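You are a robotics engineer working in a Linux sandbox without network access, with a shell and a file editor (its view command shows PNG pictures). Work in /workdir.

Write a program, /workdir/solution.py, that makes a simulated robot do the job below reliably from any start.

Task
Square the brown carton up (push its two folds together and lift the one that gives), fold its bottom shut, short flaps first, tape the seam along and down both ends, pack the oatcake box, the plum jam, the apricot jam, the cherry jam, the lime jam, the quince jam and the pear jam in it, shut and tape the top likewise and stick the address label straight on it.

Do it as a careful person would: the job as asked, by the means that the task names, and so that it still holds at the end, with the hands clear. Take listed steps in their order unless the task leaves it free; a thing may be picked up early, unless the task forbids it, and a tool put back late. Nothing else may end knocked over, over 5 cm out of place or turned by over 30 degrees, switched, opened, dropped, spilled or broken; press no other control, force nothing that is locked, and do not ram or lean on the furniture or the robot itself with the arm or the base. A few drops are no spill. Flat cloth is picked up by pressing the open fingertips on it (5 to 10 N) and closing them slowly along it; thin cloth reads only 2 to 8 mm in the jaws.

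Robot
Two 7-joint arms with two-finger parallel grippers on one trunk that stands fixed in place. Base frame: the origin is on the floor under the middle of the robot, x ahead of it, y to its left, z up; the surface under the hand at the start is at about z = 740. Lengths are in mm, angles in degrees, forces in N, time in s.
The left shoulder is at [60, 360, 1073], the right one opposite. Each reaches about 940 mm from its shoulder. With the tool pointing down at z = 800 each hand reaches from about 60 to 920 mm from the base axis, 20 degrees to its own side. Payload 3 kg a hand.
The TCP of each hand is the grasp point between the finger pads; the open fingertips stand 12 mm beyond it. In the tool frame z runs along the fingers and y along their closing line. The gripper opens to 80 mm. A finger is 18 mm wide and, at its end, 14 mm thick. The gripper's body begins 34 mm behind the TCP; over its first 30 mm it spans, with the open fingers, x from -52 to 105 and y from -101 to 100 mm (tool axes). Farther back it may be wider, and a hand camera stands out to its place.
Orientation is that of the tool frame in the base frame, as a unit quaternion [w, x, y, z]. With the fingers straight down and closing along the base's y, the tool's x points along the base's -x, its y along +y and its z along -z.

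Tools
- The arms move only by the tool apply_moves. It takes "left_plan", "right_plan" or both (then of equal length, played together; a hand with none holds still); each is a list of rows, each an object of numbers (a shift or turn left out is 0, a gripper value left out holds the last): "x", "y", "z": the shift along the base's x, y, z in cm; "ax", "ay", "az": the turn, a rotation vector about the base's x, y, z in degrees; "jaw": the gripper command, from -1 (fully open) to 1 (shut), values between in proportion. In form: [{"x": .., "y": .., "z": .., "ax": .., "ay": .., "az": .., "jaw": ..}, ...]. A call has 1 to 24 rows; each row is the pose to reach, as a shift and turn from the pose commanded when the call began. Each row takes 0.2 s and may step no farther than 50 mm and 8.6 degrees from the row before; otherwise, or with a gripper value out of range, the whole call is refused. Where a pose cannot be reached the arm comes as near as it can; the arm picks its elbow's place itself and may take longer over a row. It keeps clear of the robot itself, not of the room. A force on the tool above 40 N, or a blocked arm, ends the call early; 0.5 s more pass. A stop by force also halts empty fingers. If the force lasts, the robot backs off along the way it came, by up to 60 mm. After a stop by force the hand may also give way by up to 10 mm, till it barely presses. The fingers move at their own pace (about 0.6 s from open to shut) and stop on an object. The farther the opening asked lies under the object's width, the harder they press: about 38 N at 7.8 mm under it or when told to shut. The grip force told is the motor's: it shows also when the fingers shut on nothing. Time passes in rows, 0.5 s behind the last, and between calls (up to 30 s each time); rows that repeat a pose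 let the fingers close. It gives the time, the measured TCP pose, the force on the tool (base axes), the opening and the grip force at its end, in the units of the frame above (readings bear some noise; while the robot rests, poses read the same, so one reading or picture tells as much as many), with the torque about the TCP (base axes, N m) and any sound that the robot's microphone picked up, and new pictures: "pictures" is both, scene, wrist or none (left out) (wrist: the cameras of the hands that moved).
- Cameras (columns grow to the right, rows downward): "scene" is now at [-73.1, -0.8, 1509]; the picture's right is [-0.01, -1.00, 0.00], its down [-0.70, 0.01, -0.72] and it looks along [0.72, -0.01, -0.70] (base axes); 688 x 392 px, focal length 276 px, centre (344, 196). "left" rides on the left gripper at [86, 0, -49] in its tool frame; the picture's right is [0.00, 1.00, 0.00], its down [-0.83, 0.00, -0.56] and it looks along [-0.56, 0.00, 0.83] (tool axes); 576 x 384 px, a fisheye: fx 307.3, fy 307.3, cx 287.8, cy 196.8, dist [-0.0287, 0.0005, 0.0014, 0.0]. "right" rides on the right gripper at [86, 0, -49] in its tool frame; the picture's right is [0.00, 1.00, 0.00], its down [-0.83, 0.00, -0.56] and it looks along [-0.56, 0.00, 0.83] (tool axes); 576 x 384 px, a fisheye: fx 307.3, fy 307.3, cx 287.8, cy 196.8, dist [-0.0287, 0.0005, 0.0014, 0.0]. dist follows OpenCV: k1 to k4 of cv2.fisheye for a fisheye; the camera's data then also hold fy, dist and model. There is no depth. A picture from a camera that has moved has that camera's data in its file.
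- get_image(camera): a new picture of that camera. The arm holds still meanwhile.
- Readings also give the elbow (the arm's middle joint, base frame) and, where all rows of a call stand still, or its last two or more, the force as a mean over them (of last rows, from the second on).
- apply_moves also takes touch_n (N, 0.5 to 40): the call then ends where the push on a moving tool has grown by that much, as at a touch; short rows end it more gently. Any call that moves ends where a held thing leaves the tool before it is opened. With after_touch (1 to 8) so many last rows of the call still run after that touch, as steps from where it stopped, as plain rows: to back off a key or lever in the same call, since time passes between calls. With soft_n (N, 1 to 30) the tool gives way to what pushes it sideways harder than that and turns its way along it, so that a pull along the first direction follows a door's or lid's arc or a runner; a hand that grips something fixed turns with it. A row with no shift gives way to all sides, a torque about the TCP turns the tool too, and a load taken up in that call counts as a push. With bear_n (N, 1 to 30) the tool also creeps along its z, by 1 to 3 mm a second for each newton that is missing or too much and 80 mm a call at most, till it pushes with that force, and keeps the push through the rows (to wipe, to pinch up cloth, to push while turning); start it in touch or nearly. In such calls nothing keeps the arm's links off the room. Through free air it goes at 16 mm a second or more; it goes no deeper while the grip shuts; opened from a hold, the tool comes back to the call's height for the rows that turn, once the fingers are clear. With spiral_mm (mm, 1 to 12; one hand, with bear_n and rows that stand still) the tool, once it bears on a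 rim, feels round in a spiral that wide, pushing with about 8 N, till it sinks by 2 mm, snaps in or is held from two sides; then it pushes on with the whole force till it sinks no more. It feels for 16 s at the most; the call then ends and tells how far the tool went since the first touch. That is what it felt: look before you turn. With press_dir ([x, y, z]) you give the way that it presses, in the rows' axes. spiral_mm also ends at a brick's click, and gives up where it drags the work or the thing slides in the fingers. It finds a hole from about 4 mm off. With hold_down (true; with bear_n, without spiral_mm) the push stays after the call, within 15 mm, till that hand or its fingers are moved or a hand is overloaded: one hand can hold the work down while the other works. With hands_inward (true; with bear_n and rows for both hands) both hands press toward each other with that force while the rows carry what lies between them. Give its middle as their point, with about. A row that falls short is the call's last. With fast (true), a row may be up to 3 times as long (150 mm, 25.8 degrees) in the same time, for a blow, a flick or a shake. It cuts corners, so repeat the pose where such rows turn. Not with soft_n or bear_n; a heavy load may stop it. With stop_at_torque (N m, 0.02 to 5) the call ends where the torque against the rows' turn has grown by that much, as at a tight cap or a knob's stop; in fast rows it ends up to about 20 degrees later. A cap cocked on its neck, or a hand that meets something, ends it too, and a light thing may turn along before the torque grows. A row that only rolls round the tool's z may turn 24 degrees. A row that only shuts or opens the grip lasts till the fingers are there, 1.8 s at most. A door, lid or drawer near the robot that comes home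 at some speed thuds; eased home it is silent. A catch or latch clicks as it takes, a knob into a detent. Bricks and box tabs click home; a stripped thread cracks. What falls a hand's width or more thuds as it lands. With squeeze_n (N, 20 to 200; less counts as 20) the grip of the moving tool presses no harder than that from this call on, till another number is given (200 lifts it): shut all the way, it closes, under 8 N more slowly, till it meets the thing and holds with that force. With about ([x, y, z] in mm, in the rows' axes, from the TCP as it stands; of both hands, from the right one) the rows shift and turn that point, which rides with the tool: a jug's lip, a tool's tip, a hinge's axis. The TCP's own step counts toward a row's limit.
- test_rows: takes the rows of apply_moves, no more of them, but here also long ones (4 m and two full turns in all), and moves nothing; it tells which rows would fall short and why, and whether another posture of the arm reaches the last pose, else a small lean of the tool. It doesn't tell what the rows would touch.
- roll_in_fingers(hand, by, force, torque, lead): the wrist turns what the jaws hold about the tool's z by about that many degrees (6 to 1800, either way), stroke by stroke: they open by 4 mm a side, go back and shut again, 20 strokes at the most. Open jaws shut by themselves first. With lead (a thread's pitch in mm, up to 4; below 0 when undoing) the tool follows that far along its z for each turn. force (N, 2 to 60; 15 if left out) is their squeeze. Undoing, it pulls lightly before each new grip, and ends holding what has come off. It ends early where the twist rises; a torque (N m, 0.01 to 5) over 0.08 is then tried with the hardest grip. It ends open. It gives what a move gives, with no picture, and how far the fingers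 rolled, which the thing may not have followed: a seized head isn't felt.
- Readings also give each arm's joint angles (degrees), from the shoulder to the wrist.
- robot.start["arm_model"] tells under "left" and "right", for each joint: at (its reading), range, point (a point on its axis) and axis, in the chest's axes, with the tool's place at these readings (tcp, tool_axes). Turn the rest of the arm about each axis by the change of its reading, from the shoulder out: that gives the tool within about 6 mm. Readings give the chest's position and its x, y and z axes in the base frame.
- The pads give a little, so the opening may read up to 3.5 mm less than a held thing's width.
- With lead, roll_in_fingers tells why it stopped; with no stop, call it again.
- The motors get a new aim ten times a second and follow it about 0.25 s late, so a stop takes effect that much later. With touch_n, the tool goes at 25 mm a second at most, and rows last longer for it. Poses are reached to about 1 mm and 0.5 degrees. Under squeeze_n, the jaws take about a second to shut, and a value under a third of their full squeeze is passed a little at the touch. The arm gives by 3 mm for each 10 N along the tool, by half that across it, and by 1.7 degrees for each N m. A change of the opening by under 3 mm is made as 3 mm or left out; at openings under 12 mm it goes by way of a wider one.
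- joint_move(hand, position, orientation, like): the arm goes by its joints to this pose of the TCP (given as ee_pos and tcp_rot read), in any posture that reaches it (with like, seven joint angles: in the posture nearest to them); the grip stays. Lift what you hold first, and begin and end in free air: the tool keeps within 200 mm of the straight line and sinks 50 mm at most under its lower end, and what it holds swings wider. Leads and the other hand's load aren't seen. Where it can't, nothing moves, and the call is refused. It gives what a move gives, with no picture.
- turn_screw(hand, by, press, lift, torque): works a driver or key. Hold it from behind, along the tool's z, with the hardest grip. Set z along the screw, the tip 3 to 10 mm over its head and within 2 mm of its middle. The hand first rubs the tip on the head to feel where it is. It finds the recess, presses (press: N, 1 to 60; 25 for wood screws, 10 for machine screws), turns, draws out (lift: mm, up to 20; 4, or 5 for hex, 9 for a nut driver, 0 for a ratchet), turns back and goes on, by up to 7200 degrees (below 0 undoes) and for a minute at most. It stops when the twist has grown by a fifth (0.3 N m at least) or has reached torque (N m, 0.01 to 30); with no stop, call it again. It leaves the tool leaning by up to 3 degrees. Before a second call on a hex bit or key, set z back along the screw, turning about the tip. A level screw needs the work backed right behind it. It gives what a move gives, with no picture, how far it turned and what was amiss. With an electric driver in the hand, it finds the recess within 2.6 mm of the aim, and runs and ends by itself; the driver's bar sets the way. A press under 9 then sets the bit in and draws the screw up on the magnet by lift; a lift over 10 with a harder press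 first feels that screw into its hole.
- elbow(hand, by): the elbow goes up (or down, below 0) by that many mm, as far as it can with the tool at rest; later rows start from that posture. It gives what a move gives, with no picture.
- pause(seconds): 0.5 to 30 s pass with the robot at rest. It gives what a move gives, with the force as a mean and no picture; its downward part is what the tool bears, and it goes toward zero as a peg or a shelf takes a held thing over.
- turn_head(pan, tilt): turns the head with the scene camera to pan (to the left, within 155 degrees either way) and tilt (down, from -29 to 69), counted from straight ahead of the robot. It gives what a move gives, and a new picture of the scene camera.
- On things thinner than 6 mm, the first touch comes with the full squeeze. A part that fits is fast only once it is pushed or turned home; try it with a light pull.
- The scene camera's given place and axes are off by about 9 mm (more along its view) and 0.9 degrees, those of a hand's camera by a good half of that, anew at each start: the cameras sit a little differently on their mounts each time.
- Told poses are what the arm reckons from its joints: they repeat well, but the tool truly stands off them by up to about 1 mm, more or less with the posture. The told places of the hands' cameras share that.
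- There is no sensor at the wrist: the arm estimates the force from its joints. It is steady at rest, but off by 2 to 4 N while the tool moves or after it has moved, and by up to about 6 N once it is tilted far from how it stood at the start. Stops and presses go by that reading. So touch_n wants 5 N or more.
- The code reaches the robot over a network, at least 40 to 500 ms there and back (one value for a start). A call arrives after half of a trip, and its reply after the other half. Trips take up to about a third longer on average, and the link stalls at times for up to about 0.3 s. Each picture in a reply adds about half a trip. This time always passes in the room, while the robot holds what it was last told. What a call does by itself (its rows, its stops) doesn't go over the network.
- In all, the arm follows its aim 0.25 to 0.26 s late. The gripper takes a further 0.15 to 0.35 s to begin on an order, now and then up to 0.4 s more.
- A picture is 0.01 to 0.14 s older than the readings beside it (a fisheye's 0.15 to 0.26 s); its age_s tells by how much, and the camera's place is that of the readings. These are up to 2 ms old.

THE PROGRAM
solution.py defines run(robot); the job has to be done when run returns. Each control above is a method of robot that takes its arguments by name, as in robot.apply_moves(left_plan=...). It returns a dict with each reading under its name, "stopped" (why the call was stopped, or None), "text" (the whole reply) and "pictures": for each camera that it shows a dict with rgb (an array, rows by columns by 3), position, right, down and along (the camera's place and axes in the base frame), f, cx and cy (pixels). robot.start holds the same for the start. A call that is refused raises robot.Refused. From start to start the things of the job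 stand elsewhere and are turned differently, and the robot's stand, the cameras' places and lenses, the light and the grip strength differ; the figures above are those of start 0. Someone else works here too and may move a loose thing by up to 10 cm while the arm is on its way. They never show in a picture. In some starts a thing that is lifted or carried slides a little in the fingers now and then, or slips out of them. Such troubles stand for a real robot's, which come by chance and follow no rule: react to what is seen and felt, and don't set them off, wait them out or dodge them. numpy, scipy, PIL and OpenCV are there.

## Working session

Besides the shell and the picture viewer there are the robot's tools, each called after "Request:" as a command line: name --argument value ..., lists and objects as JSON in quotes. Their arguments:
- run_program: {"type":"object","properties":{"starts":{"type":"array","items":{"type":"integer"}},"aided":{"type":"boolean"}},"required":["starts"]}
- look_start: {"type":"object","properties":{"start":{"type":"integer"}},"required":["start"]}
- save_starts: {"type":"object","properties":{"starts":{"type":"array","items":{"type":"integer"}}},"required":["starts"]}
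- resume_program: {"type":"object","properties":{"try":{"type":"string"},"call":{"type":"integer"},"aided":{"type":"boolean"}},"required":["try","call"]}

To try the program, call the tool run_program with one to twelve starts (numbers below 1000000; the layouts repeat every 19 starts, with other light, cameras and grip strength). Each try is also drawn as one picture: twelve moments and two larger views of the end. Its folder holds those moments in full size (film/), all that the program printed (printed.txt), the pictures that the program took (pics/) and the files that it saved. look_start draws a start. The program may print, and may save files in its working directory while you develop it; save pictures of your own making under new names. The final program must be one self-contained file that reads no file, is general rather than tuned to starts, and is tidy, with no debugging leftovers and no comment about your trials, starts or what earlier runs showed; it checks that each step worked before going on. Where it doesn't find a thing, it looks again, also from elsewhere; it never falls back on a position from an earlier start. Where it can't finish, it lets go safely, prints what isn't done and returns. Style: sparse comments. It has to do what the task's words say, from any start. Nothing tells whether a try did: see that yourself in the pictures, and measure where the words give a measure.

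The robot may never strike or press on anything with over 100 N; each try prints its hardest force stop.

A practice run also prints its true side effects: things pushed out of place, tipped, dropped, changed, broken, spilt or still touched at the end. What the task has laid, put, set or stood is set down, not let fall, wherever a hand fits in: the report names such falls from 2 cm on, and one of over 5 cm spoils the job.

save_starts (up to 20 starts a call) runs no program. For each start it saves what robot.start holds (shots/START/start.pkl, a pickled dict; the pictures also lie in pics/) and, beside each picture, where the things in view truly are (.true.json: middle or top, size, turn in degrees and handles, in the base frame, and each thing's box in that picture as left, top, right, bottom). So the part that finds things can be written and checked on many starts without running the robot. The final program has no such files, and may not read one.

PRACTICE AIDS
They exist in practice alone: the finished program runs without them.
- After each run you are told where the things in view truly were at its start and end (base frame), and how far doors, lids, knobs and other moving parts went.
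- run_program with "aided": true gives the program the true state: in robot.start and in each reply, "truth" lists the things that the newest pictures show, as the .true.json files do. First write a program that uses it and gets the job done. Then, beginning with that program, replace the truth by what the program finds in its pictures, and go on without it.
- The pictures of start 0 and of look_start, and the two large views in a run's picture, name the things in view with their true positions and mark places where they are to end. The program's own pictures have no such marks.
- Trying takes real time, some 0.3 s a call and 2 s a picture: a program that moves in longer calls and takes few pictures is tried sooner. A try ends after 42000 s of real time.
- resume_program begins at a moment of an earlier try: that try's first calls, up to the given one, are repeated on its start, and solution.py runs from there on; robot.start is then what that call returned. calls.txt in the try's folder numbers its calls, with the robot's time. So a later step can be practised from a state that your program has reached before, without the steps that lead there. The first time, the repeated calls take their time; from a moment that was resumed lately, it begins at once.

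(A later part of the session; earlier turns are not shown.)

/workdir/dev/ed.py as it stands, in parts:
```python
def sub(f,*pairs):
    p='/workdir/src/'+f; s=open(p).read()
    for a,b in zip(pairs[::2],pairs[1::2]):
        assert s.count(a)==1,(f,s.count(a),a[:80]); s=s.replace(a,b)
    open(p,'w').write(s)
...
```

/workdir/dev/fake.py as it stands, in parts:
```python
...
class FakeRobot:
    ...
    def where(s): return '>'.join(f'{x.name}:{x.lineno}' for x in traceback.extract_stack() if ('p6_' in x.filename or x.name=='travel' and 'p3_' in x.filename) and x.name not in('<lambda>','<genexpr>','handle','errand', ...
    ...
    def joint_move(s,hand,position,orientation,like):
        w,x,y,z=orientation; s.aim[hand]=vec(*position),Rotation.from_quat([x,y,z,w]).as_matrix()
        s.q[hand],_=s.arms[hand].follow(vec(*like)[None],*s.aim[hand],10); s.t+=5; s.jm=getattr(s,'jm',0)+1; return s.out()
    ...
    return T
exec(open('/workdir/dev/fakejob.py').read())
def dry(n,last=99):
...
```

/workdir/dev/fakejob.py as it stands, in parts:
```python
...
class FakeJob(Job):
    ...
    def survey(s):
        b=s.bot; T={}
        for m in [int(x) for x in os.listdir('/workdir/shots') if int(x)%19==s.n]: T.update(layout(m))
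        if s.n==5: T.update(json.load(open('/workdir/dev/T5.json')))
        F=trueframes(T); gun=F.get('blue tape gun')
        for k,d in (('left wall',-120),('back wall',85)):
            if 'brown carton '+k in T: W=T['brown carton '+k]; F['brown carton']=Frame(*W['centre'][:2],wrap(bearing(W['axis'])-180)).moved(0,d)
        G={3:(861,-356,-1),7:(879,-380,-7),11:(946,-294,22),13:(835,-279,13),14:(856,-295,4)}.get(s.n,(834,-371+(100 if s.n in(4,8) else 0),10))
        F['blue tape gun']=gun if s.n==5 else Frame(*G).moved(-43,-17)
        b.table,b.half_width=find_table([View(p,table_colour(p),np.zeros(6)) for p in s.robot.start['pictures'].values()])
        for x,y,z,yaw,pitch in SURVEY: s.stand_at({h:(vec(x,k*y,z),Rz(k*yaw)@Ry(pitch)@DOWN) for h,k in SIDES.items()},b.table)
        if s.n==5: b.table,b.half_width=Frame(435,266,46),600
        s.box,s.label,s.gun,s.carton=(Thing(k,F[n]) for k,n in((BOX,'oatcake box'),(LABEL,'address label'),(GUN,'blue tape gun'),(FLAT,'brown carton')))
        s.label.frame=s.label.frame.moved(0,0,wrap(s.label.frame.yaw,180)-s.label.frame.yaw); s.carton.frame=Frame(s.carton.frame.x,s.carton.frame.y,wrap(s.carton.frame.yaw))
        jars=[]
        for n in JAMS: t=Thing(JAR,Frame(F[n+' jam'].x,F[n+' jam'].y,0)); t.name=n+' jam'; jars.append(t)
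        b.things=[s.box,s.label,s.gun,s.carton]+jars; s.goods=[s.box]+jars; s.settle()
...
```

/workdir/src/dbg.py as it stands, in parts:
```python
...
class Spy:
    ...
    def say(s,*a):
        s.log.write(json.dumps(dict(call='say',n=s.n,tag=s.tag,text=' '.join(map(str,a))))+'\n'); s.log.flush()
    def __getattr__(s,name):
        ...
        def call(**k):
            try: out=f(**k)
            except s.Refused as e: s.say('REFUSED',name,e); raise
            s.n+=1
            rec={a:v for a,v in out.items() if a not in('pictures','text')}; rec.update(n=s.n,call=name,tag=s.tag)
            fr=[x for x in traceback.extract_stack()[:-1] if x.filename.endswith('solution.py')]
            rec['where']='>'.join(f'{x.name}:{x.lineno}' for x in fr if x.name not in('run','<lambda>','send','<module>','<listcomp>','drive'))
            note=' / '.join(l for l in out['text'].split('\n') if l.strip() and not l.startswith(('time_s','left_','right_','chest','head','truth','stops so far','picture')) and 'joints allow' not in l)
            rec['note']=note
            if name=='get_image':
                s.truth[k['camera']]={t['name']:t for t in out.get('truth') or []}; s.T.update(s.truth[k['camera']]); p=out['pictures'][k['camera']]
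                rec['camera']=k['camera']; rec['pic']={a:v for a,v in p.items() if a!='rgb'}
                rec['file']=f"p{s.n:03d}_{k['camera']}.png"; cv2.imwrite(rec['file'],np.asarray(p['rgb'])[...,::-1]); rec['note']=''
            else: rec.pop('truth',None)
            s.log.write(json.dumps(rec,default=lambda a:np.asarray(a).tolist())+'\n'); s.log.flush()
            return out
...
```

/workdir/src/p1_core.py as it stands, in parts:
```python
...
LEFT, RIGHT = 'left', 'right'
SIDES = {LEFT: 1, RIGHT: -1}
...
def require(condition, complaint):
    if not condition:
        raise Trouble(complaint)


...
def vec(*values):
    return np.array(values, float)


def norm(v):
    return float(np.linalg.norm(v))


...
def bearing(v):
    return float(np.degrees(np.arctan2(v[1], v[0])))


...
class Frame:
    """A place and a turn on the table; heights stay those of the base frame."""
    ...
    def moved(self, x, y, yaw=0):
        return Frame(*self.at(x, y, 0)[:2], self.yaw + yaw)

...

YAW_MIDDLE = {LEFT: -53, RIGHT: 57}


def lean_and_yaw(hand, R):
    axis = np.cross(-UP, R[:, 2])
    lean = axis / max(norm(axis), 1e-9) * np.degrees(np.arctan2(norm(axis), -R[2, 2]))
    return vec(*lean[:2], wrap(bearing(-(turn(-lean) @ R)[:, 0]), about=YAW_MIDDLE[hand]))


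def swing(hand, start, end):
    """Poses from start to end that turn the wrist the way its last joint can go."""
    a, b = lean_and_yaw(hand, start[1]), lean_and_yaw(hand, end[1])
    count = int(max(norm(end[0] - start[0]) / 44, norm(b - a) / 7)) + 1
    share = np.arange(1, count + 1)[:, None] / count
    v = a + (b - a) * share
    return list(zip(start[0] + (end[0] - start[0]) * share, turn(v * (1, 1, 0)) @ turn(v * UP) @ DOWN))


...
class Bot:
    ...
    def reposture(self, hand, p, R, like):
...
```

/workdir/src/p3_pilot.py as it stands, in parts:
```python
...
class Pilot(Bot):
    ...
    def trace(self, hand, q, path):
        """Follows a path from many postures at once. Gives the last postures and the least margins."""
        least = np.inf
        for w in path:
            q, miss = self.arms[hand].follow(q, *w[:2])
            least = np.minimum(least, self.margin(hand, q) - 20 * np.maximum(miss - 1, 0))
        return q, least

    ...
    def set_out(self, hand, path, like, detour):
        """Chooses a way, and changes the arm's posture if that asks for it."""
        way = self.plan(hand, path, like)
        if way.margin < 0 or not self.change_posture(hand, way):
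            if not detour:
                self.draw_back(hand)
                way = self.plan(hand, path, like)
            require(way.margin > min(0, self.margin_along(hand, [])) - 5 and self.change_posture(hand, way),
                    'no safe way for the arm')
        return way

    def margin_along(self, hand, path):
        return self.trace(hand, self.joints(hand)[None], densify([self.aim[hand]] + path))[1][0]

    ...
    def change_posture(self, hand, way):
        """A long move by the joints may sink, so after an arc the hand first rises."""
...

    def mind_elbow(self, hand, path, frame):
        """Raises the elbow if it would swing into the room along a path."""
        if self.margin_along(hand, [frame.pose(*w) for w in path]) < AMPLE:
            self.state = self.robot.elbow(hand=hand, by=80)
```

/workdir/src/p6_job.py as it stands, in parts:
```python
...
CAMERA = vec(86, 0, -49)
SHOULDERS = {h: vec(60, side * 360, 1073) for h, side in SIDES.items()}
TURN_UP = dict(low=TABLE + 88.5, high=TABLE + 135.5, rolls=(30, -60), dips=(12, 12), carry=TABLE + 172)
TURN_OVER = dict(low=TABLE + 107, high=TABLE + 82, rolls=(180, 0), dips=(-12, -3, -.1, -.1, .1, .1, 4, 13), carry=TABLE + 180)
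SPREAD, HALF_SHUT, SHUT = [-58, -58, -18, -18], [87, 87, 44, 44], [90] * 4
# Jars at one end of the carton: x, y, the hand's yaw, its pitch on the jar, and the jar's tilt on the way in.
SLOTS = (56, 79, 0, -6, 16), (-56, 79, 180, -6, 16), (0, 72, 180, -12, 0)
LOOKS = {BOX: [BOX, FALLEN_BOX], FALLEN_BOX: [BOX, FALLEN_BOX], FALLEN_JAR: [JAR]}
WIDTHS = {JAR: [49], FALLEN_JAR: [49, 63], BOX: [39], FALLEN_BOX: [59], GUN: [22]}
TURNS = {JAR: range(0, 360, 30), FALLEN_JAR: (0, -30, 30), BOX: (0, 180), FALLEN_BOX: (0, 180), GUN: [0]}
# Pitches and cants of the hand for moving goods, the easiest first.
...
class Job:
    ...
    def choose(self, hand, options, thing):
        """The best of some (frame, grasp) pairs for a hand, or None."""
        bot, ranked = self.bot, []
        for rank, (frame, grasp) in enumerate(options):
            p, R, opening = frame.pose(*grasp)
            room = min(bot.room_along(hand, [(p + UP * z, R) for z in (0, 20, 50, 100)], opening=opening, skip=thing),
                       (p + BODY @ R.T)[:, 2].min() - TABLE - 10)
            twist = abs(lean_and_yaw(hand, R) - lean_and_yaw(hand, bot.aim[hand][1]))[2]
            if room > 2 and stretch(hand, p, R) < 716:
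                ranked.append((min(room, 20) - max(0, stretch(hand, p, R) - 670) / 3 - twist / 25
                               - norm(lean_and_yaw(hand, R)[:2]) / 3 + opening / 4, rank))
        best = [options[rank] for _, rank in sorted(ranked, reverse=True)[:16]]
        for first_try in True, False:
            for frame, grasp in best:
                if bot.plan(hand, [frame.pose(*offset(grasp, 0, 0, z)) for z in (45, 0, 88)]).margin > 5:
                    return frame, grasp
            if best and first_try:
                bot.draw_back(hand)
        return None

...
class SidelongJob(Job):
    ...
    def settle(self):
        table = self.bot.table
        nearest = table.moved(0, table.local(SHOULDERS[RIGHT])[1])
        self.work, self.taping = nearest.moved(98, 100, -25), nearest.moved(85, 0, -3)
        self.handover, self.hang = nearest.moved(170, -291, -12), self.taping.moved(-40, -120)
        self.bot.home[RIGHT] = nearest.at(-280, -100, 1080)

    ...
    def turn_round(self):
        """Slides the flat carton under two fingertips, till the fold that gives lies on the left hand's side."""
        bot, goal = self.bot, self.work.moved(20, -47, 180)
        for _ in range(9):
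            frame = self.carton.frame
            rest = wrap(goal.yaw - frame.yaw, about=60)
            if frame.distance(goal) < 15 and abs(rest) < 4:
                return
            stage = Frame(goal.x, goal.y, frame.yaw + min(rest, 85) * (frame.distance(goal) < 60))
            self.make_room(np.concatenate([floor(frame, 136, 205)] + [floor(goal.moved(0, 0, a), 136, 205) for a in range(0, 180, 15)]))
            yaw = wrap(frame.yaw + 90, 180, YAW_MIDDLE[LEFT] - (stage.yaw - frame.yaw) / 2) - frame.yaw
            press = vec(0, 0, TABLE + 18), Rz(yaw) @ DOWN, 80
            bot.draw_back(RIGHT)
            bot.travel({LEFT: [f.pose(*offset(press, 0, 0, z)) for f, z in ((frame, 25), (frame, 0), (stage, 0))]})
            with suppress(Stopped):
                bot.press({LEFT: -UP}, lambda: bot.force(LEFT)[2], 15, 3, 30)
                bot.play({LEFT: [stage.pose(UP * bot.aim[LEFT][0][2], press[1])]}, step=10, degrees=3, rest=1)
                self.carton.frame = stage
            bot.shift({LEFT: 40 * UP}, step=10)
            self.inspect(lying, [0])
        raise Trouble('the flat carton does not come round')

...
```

View /workdir/v/a.png

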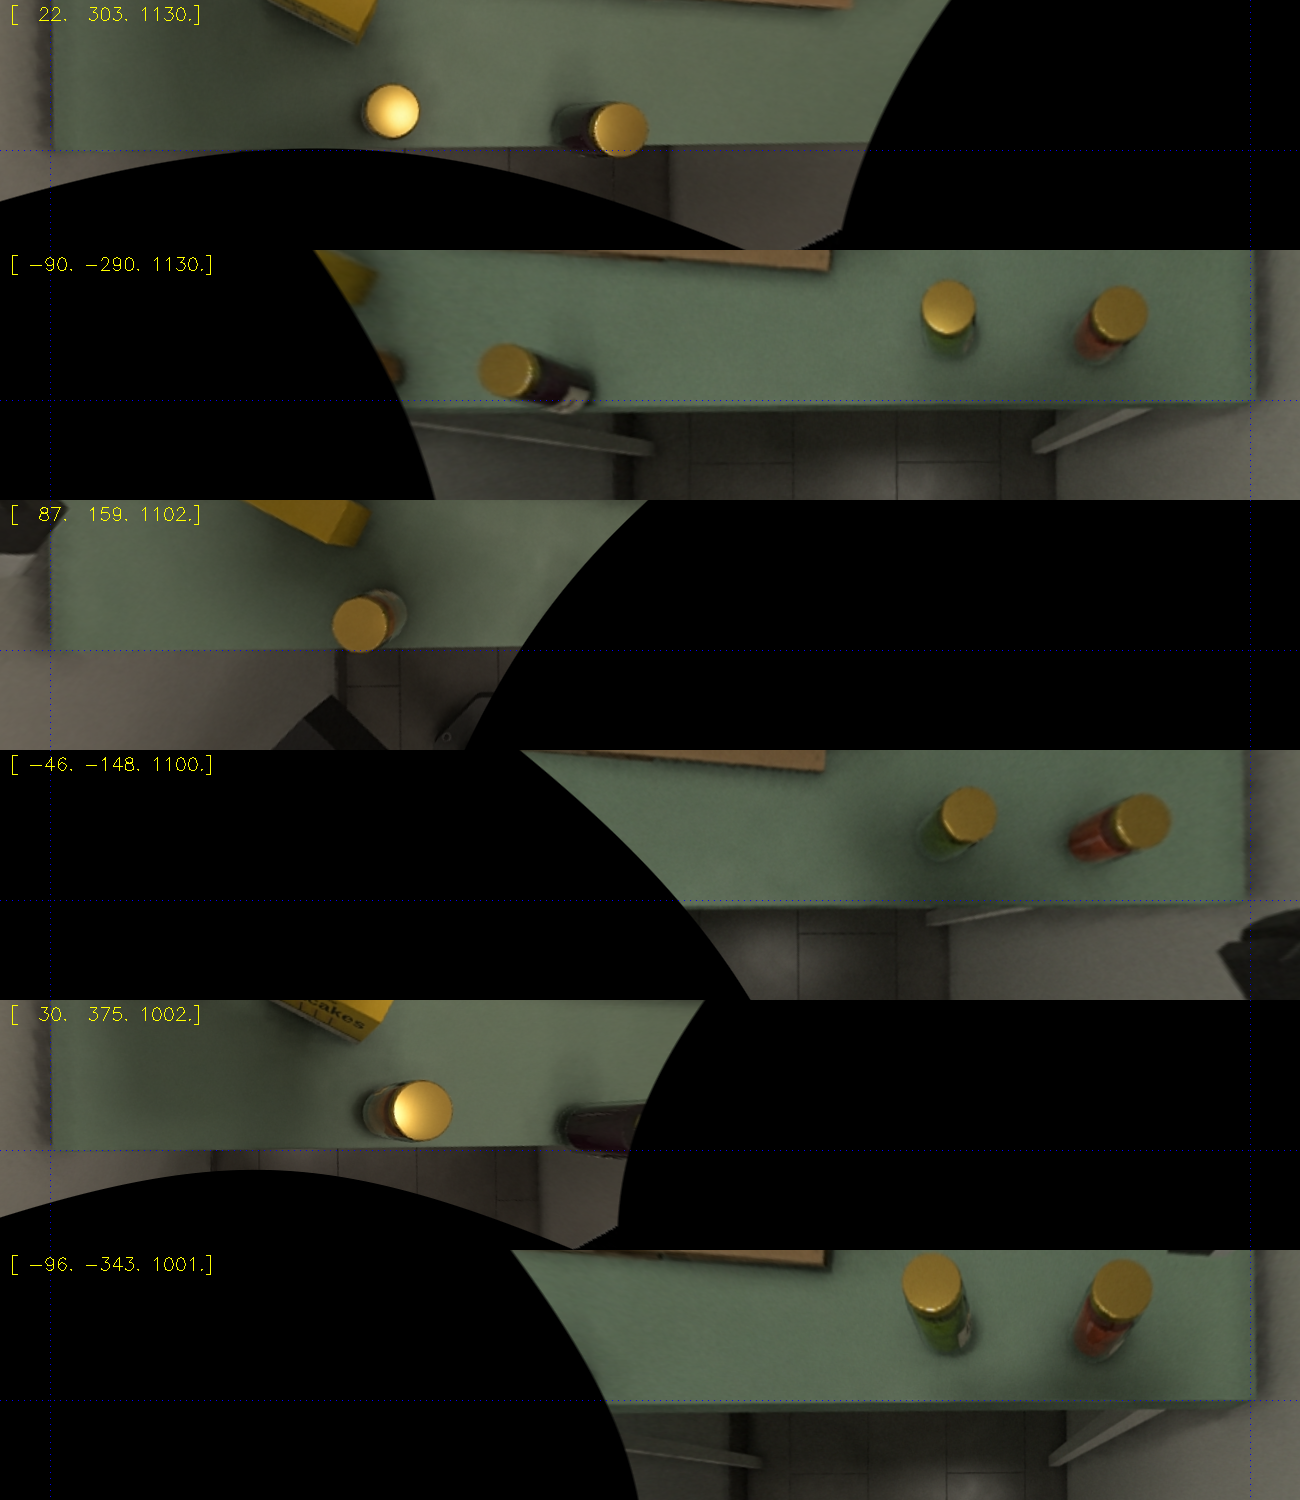

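```bash
cd /workdir/dev; grep -n "lean_and_yaw\|YAW_MIDDLE\|SHOULDERS =" ../src/p*.py; cat > e.py <<'E'
from ed import *
sub('p6_job.py',"SHOULDERS = {h: vec(60, side * 360, 1073) for h, side in SIDES.items()}\n","",
"twist = abs(lean_and_yaw(hand, R) - lean_and_yaw(hand, bot.aim[hand][1]))[2]","twist = abs(lean_and_yaw(hand, p, R) - lean_and_yaw(hand, *bot.aim[hand]))[2]",
"norm(lean_and_yaw(hand, R)[:2])","norm(lean_and_yaw(hand, p, R)[:2])",
"YAW_MIDDLE[LEFT] - (stage","middle_yaw(LEFT, goal.origin) - (stage",
"nearest.moved(98, 100, -25), nearest.moved(85, 0, -3)","nearest.moved(72, 100, -24), nearest.moved(68, 10, -2)",
"nearest.moved(170, -291, -12)","nearest.moved(146, -283, -12)")
sub('p1_core.py','''YAW_MIDDLE = {LEFT: -53, RIGHT: 57}


def lean_and_yaw(hand, R):''','''SHOULDERS = {h: vec(60, side * 360, 1073) for h, side in SIDES.items()}


def middle_yaw(hand, wrist):
    """The hand's yaw in the middle of its last joint's range."""
    return bearing(wrist - SHOULDERS[hand]) - 45 * SIDES[hand]


def lean_and_yaw(hand, p, R):''',"about=YAW_MIDDLE[hand]","about=middle_yaw(hand, p)",
"lean_and_yaw(hand, start[1]), lean_and_yaw(hand, end[1])","lean_and_yaw(hand, *start[:2]), lean_and_yaw(hand, *end[:2])")
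sub('p1_core.py','def middle_yaw(hand, wrist)','def middle_yaw(hand, p)','bearing(wrist - SHOULDERS','bearing(p - SHOULDERS')
sub('p3_pilot.py','''            require(way.margin > min(0, self.margin_along(hand, [])) - 5 and self.change_posture(hand, way),
                    'no safe way for the arm')
''','''            require(way.margin > min(0, self.margin_along(hand, [])) - 5
                    and (self.change_posture(hand, way) or self.change_posture_here(hand, way)), 'no safe way for the arm')
''','''    def mind_elbow(''','''    def change_posture_here(self, hand, way):
        """Takes a posture from which a straight flight ends in one that the way asks for."""
        for like, margin in zip(*self.trace(hand, way.postures, swing(hand, way.entry, self.aim[hand]))):
            if margin > 0:
                with suppress(self.robot.Refused):
                    self.reposture(hand, *self.aim[hand], like)
                    return True
        return False

    def mind_elbow(''')
sub('dbg.py',"s.say('REFUSED',name,e)","s.say('REFUSED',name,e,*(np.round(k[a]) for a in ('position','like') if a in k))")
s=open('/workdir/dev/fakejob.py').read()
s=s.replace("Frame(435,266,46),600","Frame(452,292,44.6),600")
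open('/workdir/dev/fakejob.py','w').write(s)
s=open('/workdir/dev/fake.py').read()
s=s.replace("        w,x,y,z=orientation; s.aim[hand]=","        if norm(s.aim[hand][0]-position)>330: s.warn.append(f'longJM {norm(s.aim[hand][0]-position):.0f} {hand} {s.where()}')\n        w,x,y,z=orientation; s.aim[hand]=")
open('/workdir/dev/fake.py','w').write(s)
E
python3 e.py; V=1 A=1 N=40 OMP_NUM_THREADS=1 python3 fake.py 5
```

```text
../src/p1_core.py:177:YAW_MIDDLE = {LEFT: -53, RIGHT: 57}
../src/p1_core.py:180:def lean_and_yaw(hand, R):
../src/p1_core.py:183:    return vec(*lean[:2], wrap(bearing(-(turn(-lean) @ R)[:, 0]), about=YAW_MIDDLE[hand]))
../src/p1_core.py:188:    a, b = lean_and_yaw(hand, start[1]), lean_and_yaw(hand, end[1])
../src/p6_job.py:6:SHOULDERS = {h: vec(60, side * 360, 1073) for h, side in SIDES.items()}
../src/p6_job.py:216:            twist = abs(lean_and_yaw(hand, R) - lean_and_yaw(hand, bot.aim[hand][1]))[2]
../src/p6_job.py:219:                               - norm(lean_and_yaw(hand, R)[:2]) / 3 + opening / 4, rank))
../src/p6_job.py:869:            yaw = wrap(frame.yaw + 90, 180, YAW_MIDDLE[LEFT] - (stage.yaw - frame.yaw) / 2) - frame.yaw
5: t=1236 calls=466 jm=12 moved=7 FAIL taping the top <lambda>:795>tape:883>tape:617>align:611>tumble:564>begin:504>travel2:70>travel:51 no safe way for the arm
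      left plan 28 from [781.3 100.  960. ] q [  9.2  49.3  17.7  62.1 -14.2  70.6   5.7] entry [501.6 436.6 978.5] room 26 n=67 best 39 [-58.   -7.6  29.8 151.3  86.5  64.6  -1.4] ((39, 'flat carton5'), 21, 0) of 29 miss 0
      right plan -7 from [ 455.6 -110.4 1080. ] q [-12.8 -19.2  42.  132.4  14.3  62.8  20.9] entry [621.2 118.4 958.5] room 39 n=73 best -2 [-21.6  64.8  69.6 106.   12.3  13.1  51.4] ((-2, 'slack1'), 25, 0) of 29 miss 0
    longJM 654 left hand_gun_over:846>bring_gun:854>make_room:422>stand_aside:414>put_on_table:296>put:270>travel:143
    links -0 wall right tape:883>tape:618>run_tape:658
    longJM 407 left pack:704>stow:718>put:270>travel:143
l arc stand_at:108 15->20 [  2. -46. -16. 161. -13.  65.  -4.] 15
l JM  stand_at:108 -14->40 [ -6. -39. -31. 148. -32.  73. -63.] [ -69.  -22.   25.  150.   11.   43. -177.]
l arc stand_aside:414>put_on_table:296>put:270 6->26 [-65. -21.  40. 166.   9.  50. -26.] [-69.  -5.   3. 154. -18.  48. -28.]
l JM  stand_aside:414>put_on_table:296>put:270 -425->26 [ 24.  52.   2.  75. -35.  33.  61.] [  75.   20.  -99.  151. -155.   -7. -169.]
l JM  bring_gun:854>make_room:425>stand_at:108 3->23 [  76.   20. -101.  152. -151.   -7. -175.] [-10. -42. -30. 155. -22.  64.  21.]
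l arc om:422>stand_aside:414>pick:829>pick:236 -193->29 [ 42. -21. -58. 138.  -5.  52. -81.] [ 11.  -3. -39. 164.  -6.  18. -88.]
l arc >open_out:539>make_room:425>stand_at:108 -8->49 [  7.  51. -30.  74.  27.  62. -92.] 16
r arc tumble:564 46->46 [ -5.  29.  48.  99. -13.  53. -45.] 29
l JM  e:617>align:612>inspect:195>stand_at:108 34->35 [ 50. -34. -48. 152. 138.   8. -30.] [ -0. -33.  -9. 148.   8.  56. -59.]
r arc e:617>align:612>inspect:195>stand_at:108 7->20 [ 6. 64. 36. 44. 33. 77. 43.] 29
l arc :883>tape:618>run_tape:652>get_ready:642 -26->52 [ -0. -33.  -9. 148.   8.  56. -59.] 29
r arc :883>tape:618>run_tape:652>get_ready:643 -181->5 [ 18.  59.  12.  66. -12.  36.  -2.] [ -26.   43.   77.   91.  -93.   16. -127.]
l arc tape:883>tape:618>run_tape:654 52->52 [  6. -13. -13. 147. 107.  54.  43.] 29
r JM  tumble:564 0->41 [-16.  61.  78.  78. -47.  77. -55.] [ -19.   68.   69.   89.   25.   47. -106.]
l arc pack:704>stow:718>put:270 17->26 [-20.  14. -35. 133.   5.  39. -55.] [-62. -10.  64. 133.  -6.  46.  26.]
l arc 704>stow:709>fetch:439>pick:829>pick:236 7->36 [-62. -19.  41. 141.  15.  55. -11.] [-69.  -2.  -1. 162. -11.  25. -36.]
l JM  pack:704>stow:718>put:270 15->37 [-26.  50.  17.  70.  -8.  64.  64.] [  70.   -1.  -56.  126.   16.   58. -155.]
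l arc 704>stow:709>fetch:439>pick:829>pick:236 6->34 [ 22. -20. -41. 141. -16.  55.  12.] 15
l arc pack:704>stow:718>put:270 5->8 [-12.  28. -53. 125.  15.  44. -79.] [  -8.   -9.   21.  134.    8.   39. -151.]
```

```bash
cd /workdir; ls; ls src src_127; wc -l src/*.py; cat src/mk.sh src/go.sh; ls dev | head -150
```

```text
__pycache__
dev
pics
runs
shots
solution.py
src
src_075
src_095
src_105
src_110
src_115
src_123
src_127
start0
v
src:
dbg.py
go.sh
mk.sh
p1_core.py
p2_view.py
p3_pilot.py
p4_moves.py
p5_carton.py
p6_job.py
x_card.py
x_fall.py
x_fine.py
x_lay.py
x_survey.py
x_tuck.py
x_up.py

src_127:
dbg.py
go.sh
mk.sh
p1_core.py
p2_view.py
p3_pilot.py
p4_moves.py
p5_carton.py
p6_job.py
solution_127.py
x_card.py
x_fall.py
x_fine.py
x_lay.py
x_survey.py
x_tuck.py
x_up.py
   102 src/dbg.py
   308 src/p1_core.py
   340 src/p2_view.py
   209 src/p3_pilot.py
   228 src/p4_moves.py
   117 src/p5_carton.py
   899 src/p6_job.py
     4 src/x_card.py
    46 src/x_fall.py
    12 src/x_fine.py
    17 src/x_lay.py
    13 src/x_survey.py
    34 src/x_tuck.py
    14 src/x_up.py
  2343 total
#!/bin/bash
cd /workdir/src; cat p[0-9]_*.py "$@" > /workdir/solution.py; python3 -m py_compile /workdir/solution.py
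#!/bin/bash
# go.sh ORACLE first last [run]   builds the dev solution; with a run, embeds that run's state for the first step
cd /workdir/src
python3 - "$@" <<'P' > /tmp/x_run.py
import sys,glob,base64
o,first,last=sys.argv[1:4]; print('ORACLE =',bool(int(o)))
if len(sys.argv)>4:
    f=glob.glob(f'/workdir/runs/{sys.argv[4]}/state{first}_*.pkl')[0]; n=int(f[:-4].split('_')[-1]); print('resume at call',n,file=sys.stderr)
    print(f'import base64\ndef run(robot): drive(robot,{first},{last},base64.b64decode({base64.b64encode(open(f,"rb").read())!r}),{n})')
else: print(f'def run(robot): drive(robot,{first},{last})')
P
./mk.sh dbg.py $EXTRA /tmp/x_run.py
T5.json
cam.py
data.py
e.py
e1.py
ed.py
ends.py
fake.py
fakejob.py
flap.py
flap2.py
flap3.py
flip.py
kin.py
last.sh
lay.py
lg.py
lib.py
lib0.py
mc.py
mk.sh
pack.py
sheet.py
swivel.py
t1.py
t10.py
t100.py
t101.py
t102.py
t103.py
t104.py
t105.py
t106.py
t107.py
t108.py
t109.py
t11.py
t110.py
t111.py
t112.py
t113.py
t114.py
t115.py
t116.py
t117.py
t118.py
t119.py
t12.py
t120.py
t121.py
t13.py
t14.py
t15.py
t16.py
t17.py
t18.py
t19.py
t2.py
t20.py
t21.py
t22.py
t23.py
t24.py
t25.py
t26.py
t27.py
t28.py
t29.py
t3.py
t30.py
t31.py
t32.py
t33.py
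t34.py
t35.py
t36.py
t37.py
t4.py
t40.py
t41.py
t42.py
t43.py
t44.py
t45.py
t46.py
t47.py
t48.py
t49.py
t5.py
t50.py
t51.py
t52.py
t53.py
t54.py
t55.py
t56.py
t57.py
t58.py
t59.py
t6.py
t60.py
t61.py
t62.py
t63.py
t64.py
t65.py
t66.py
t67.py
t68.py
t69.py
t7.py
t70.py
t71.py
t72.py
t73.py
t74.py
t75.py
t76.py
t77.py
t78.py
t79.py
t8.py
t80.py
t81.py
t82.py
t83.py
t84.py
t85.py
t86.py
t87.py
t88.py
t89.py
t9.py
t90.py
t91.py
t92.py
t93.py
t94.py
t95.py
t96.py
t97.py
t98.py
t99.py
tape.py
top.py
turn.py
```

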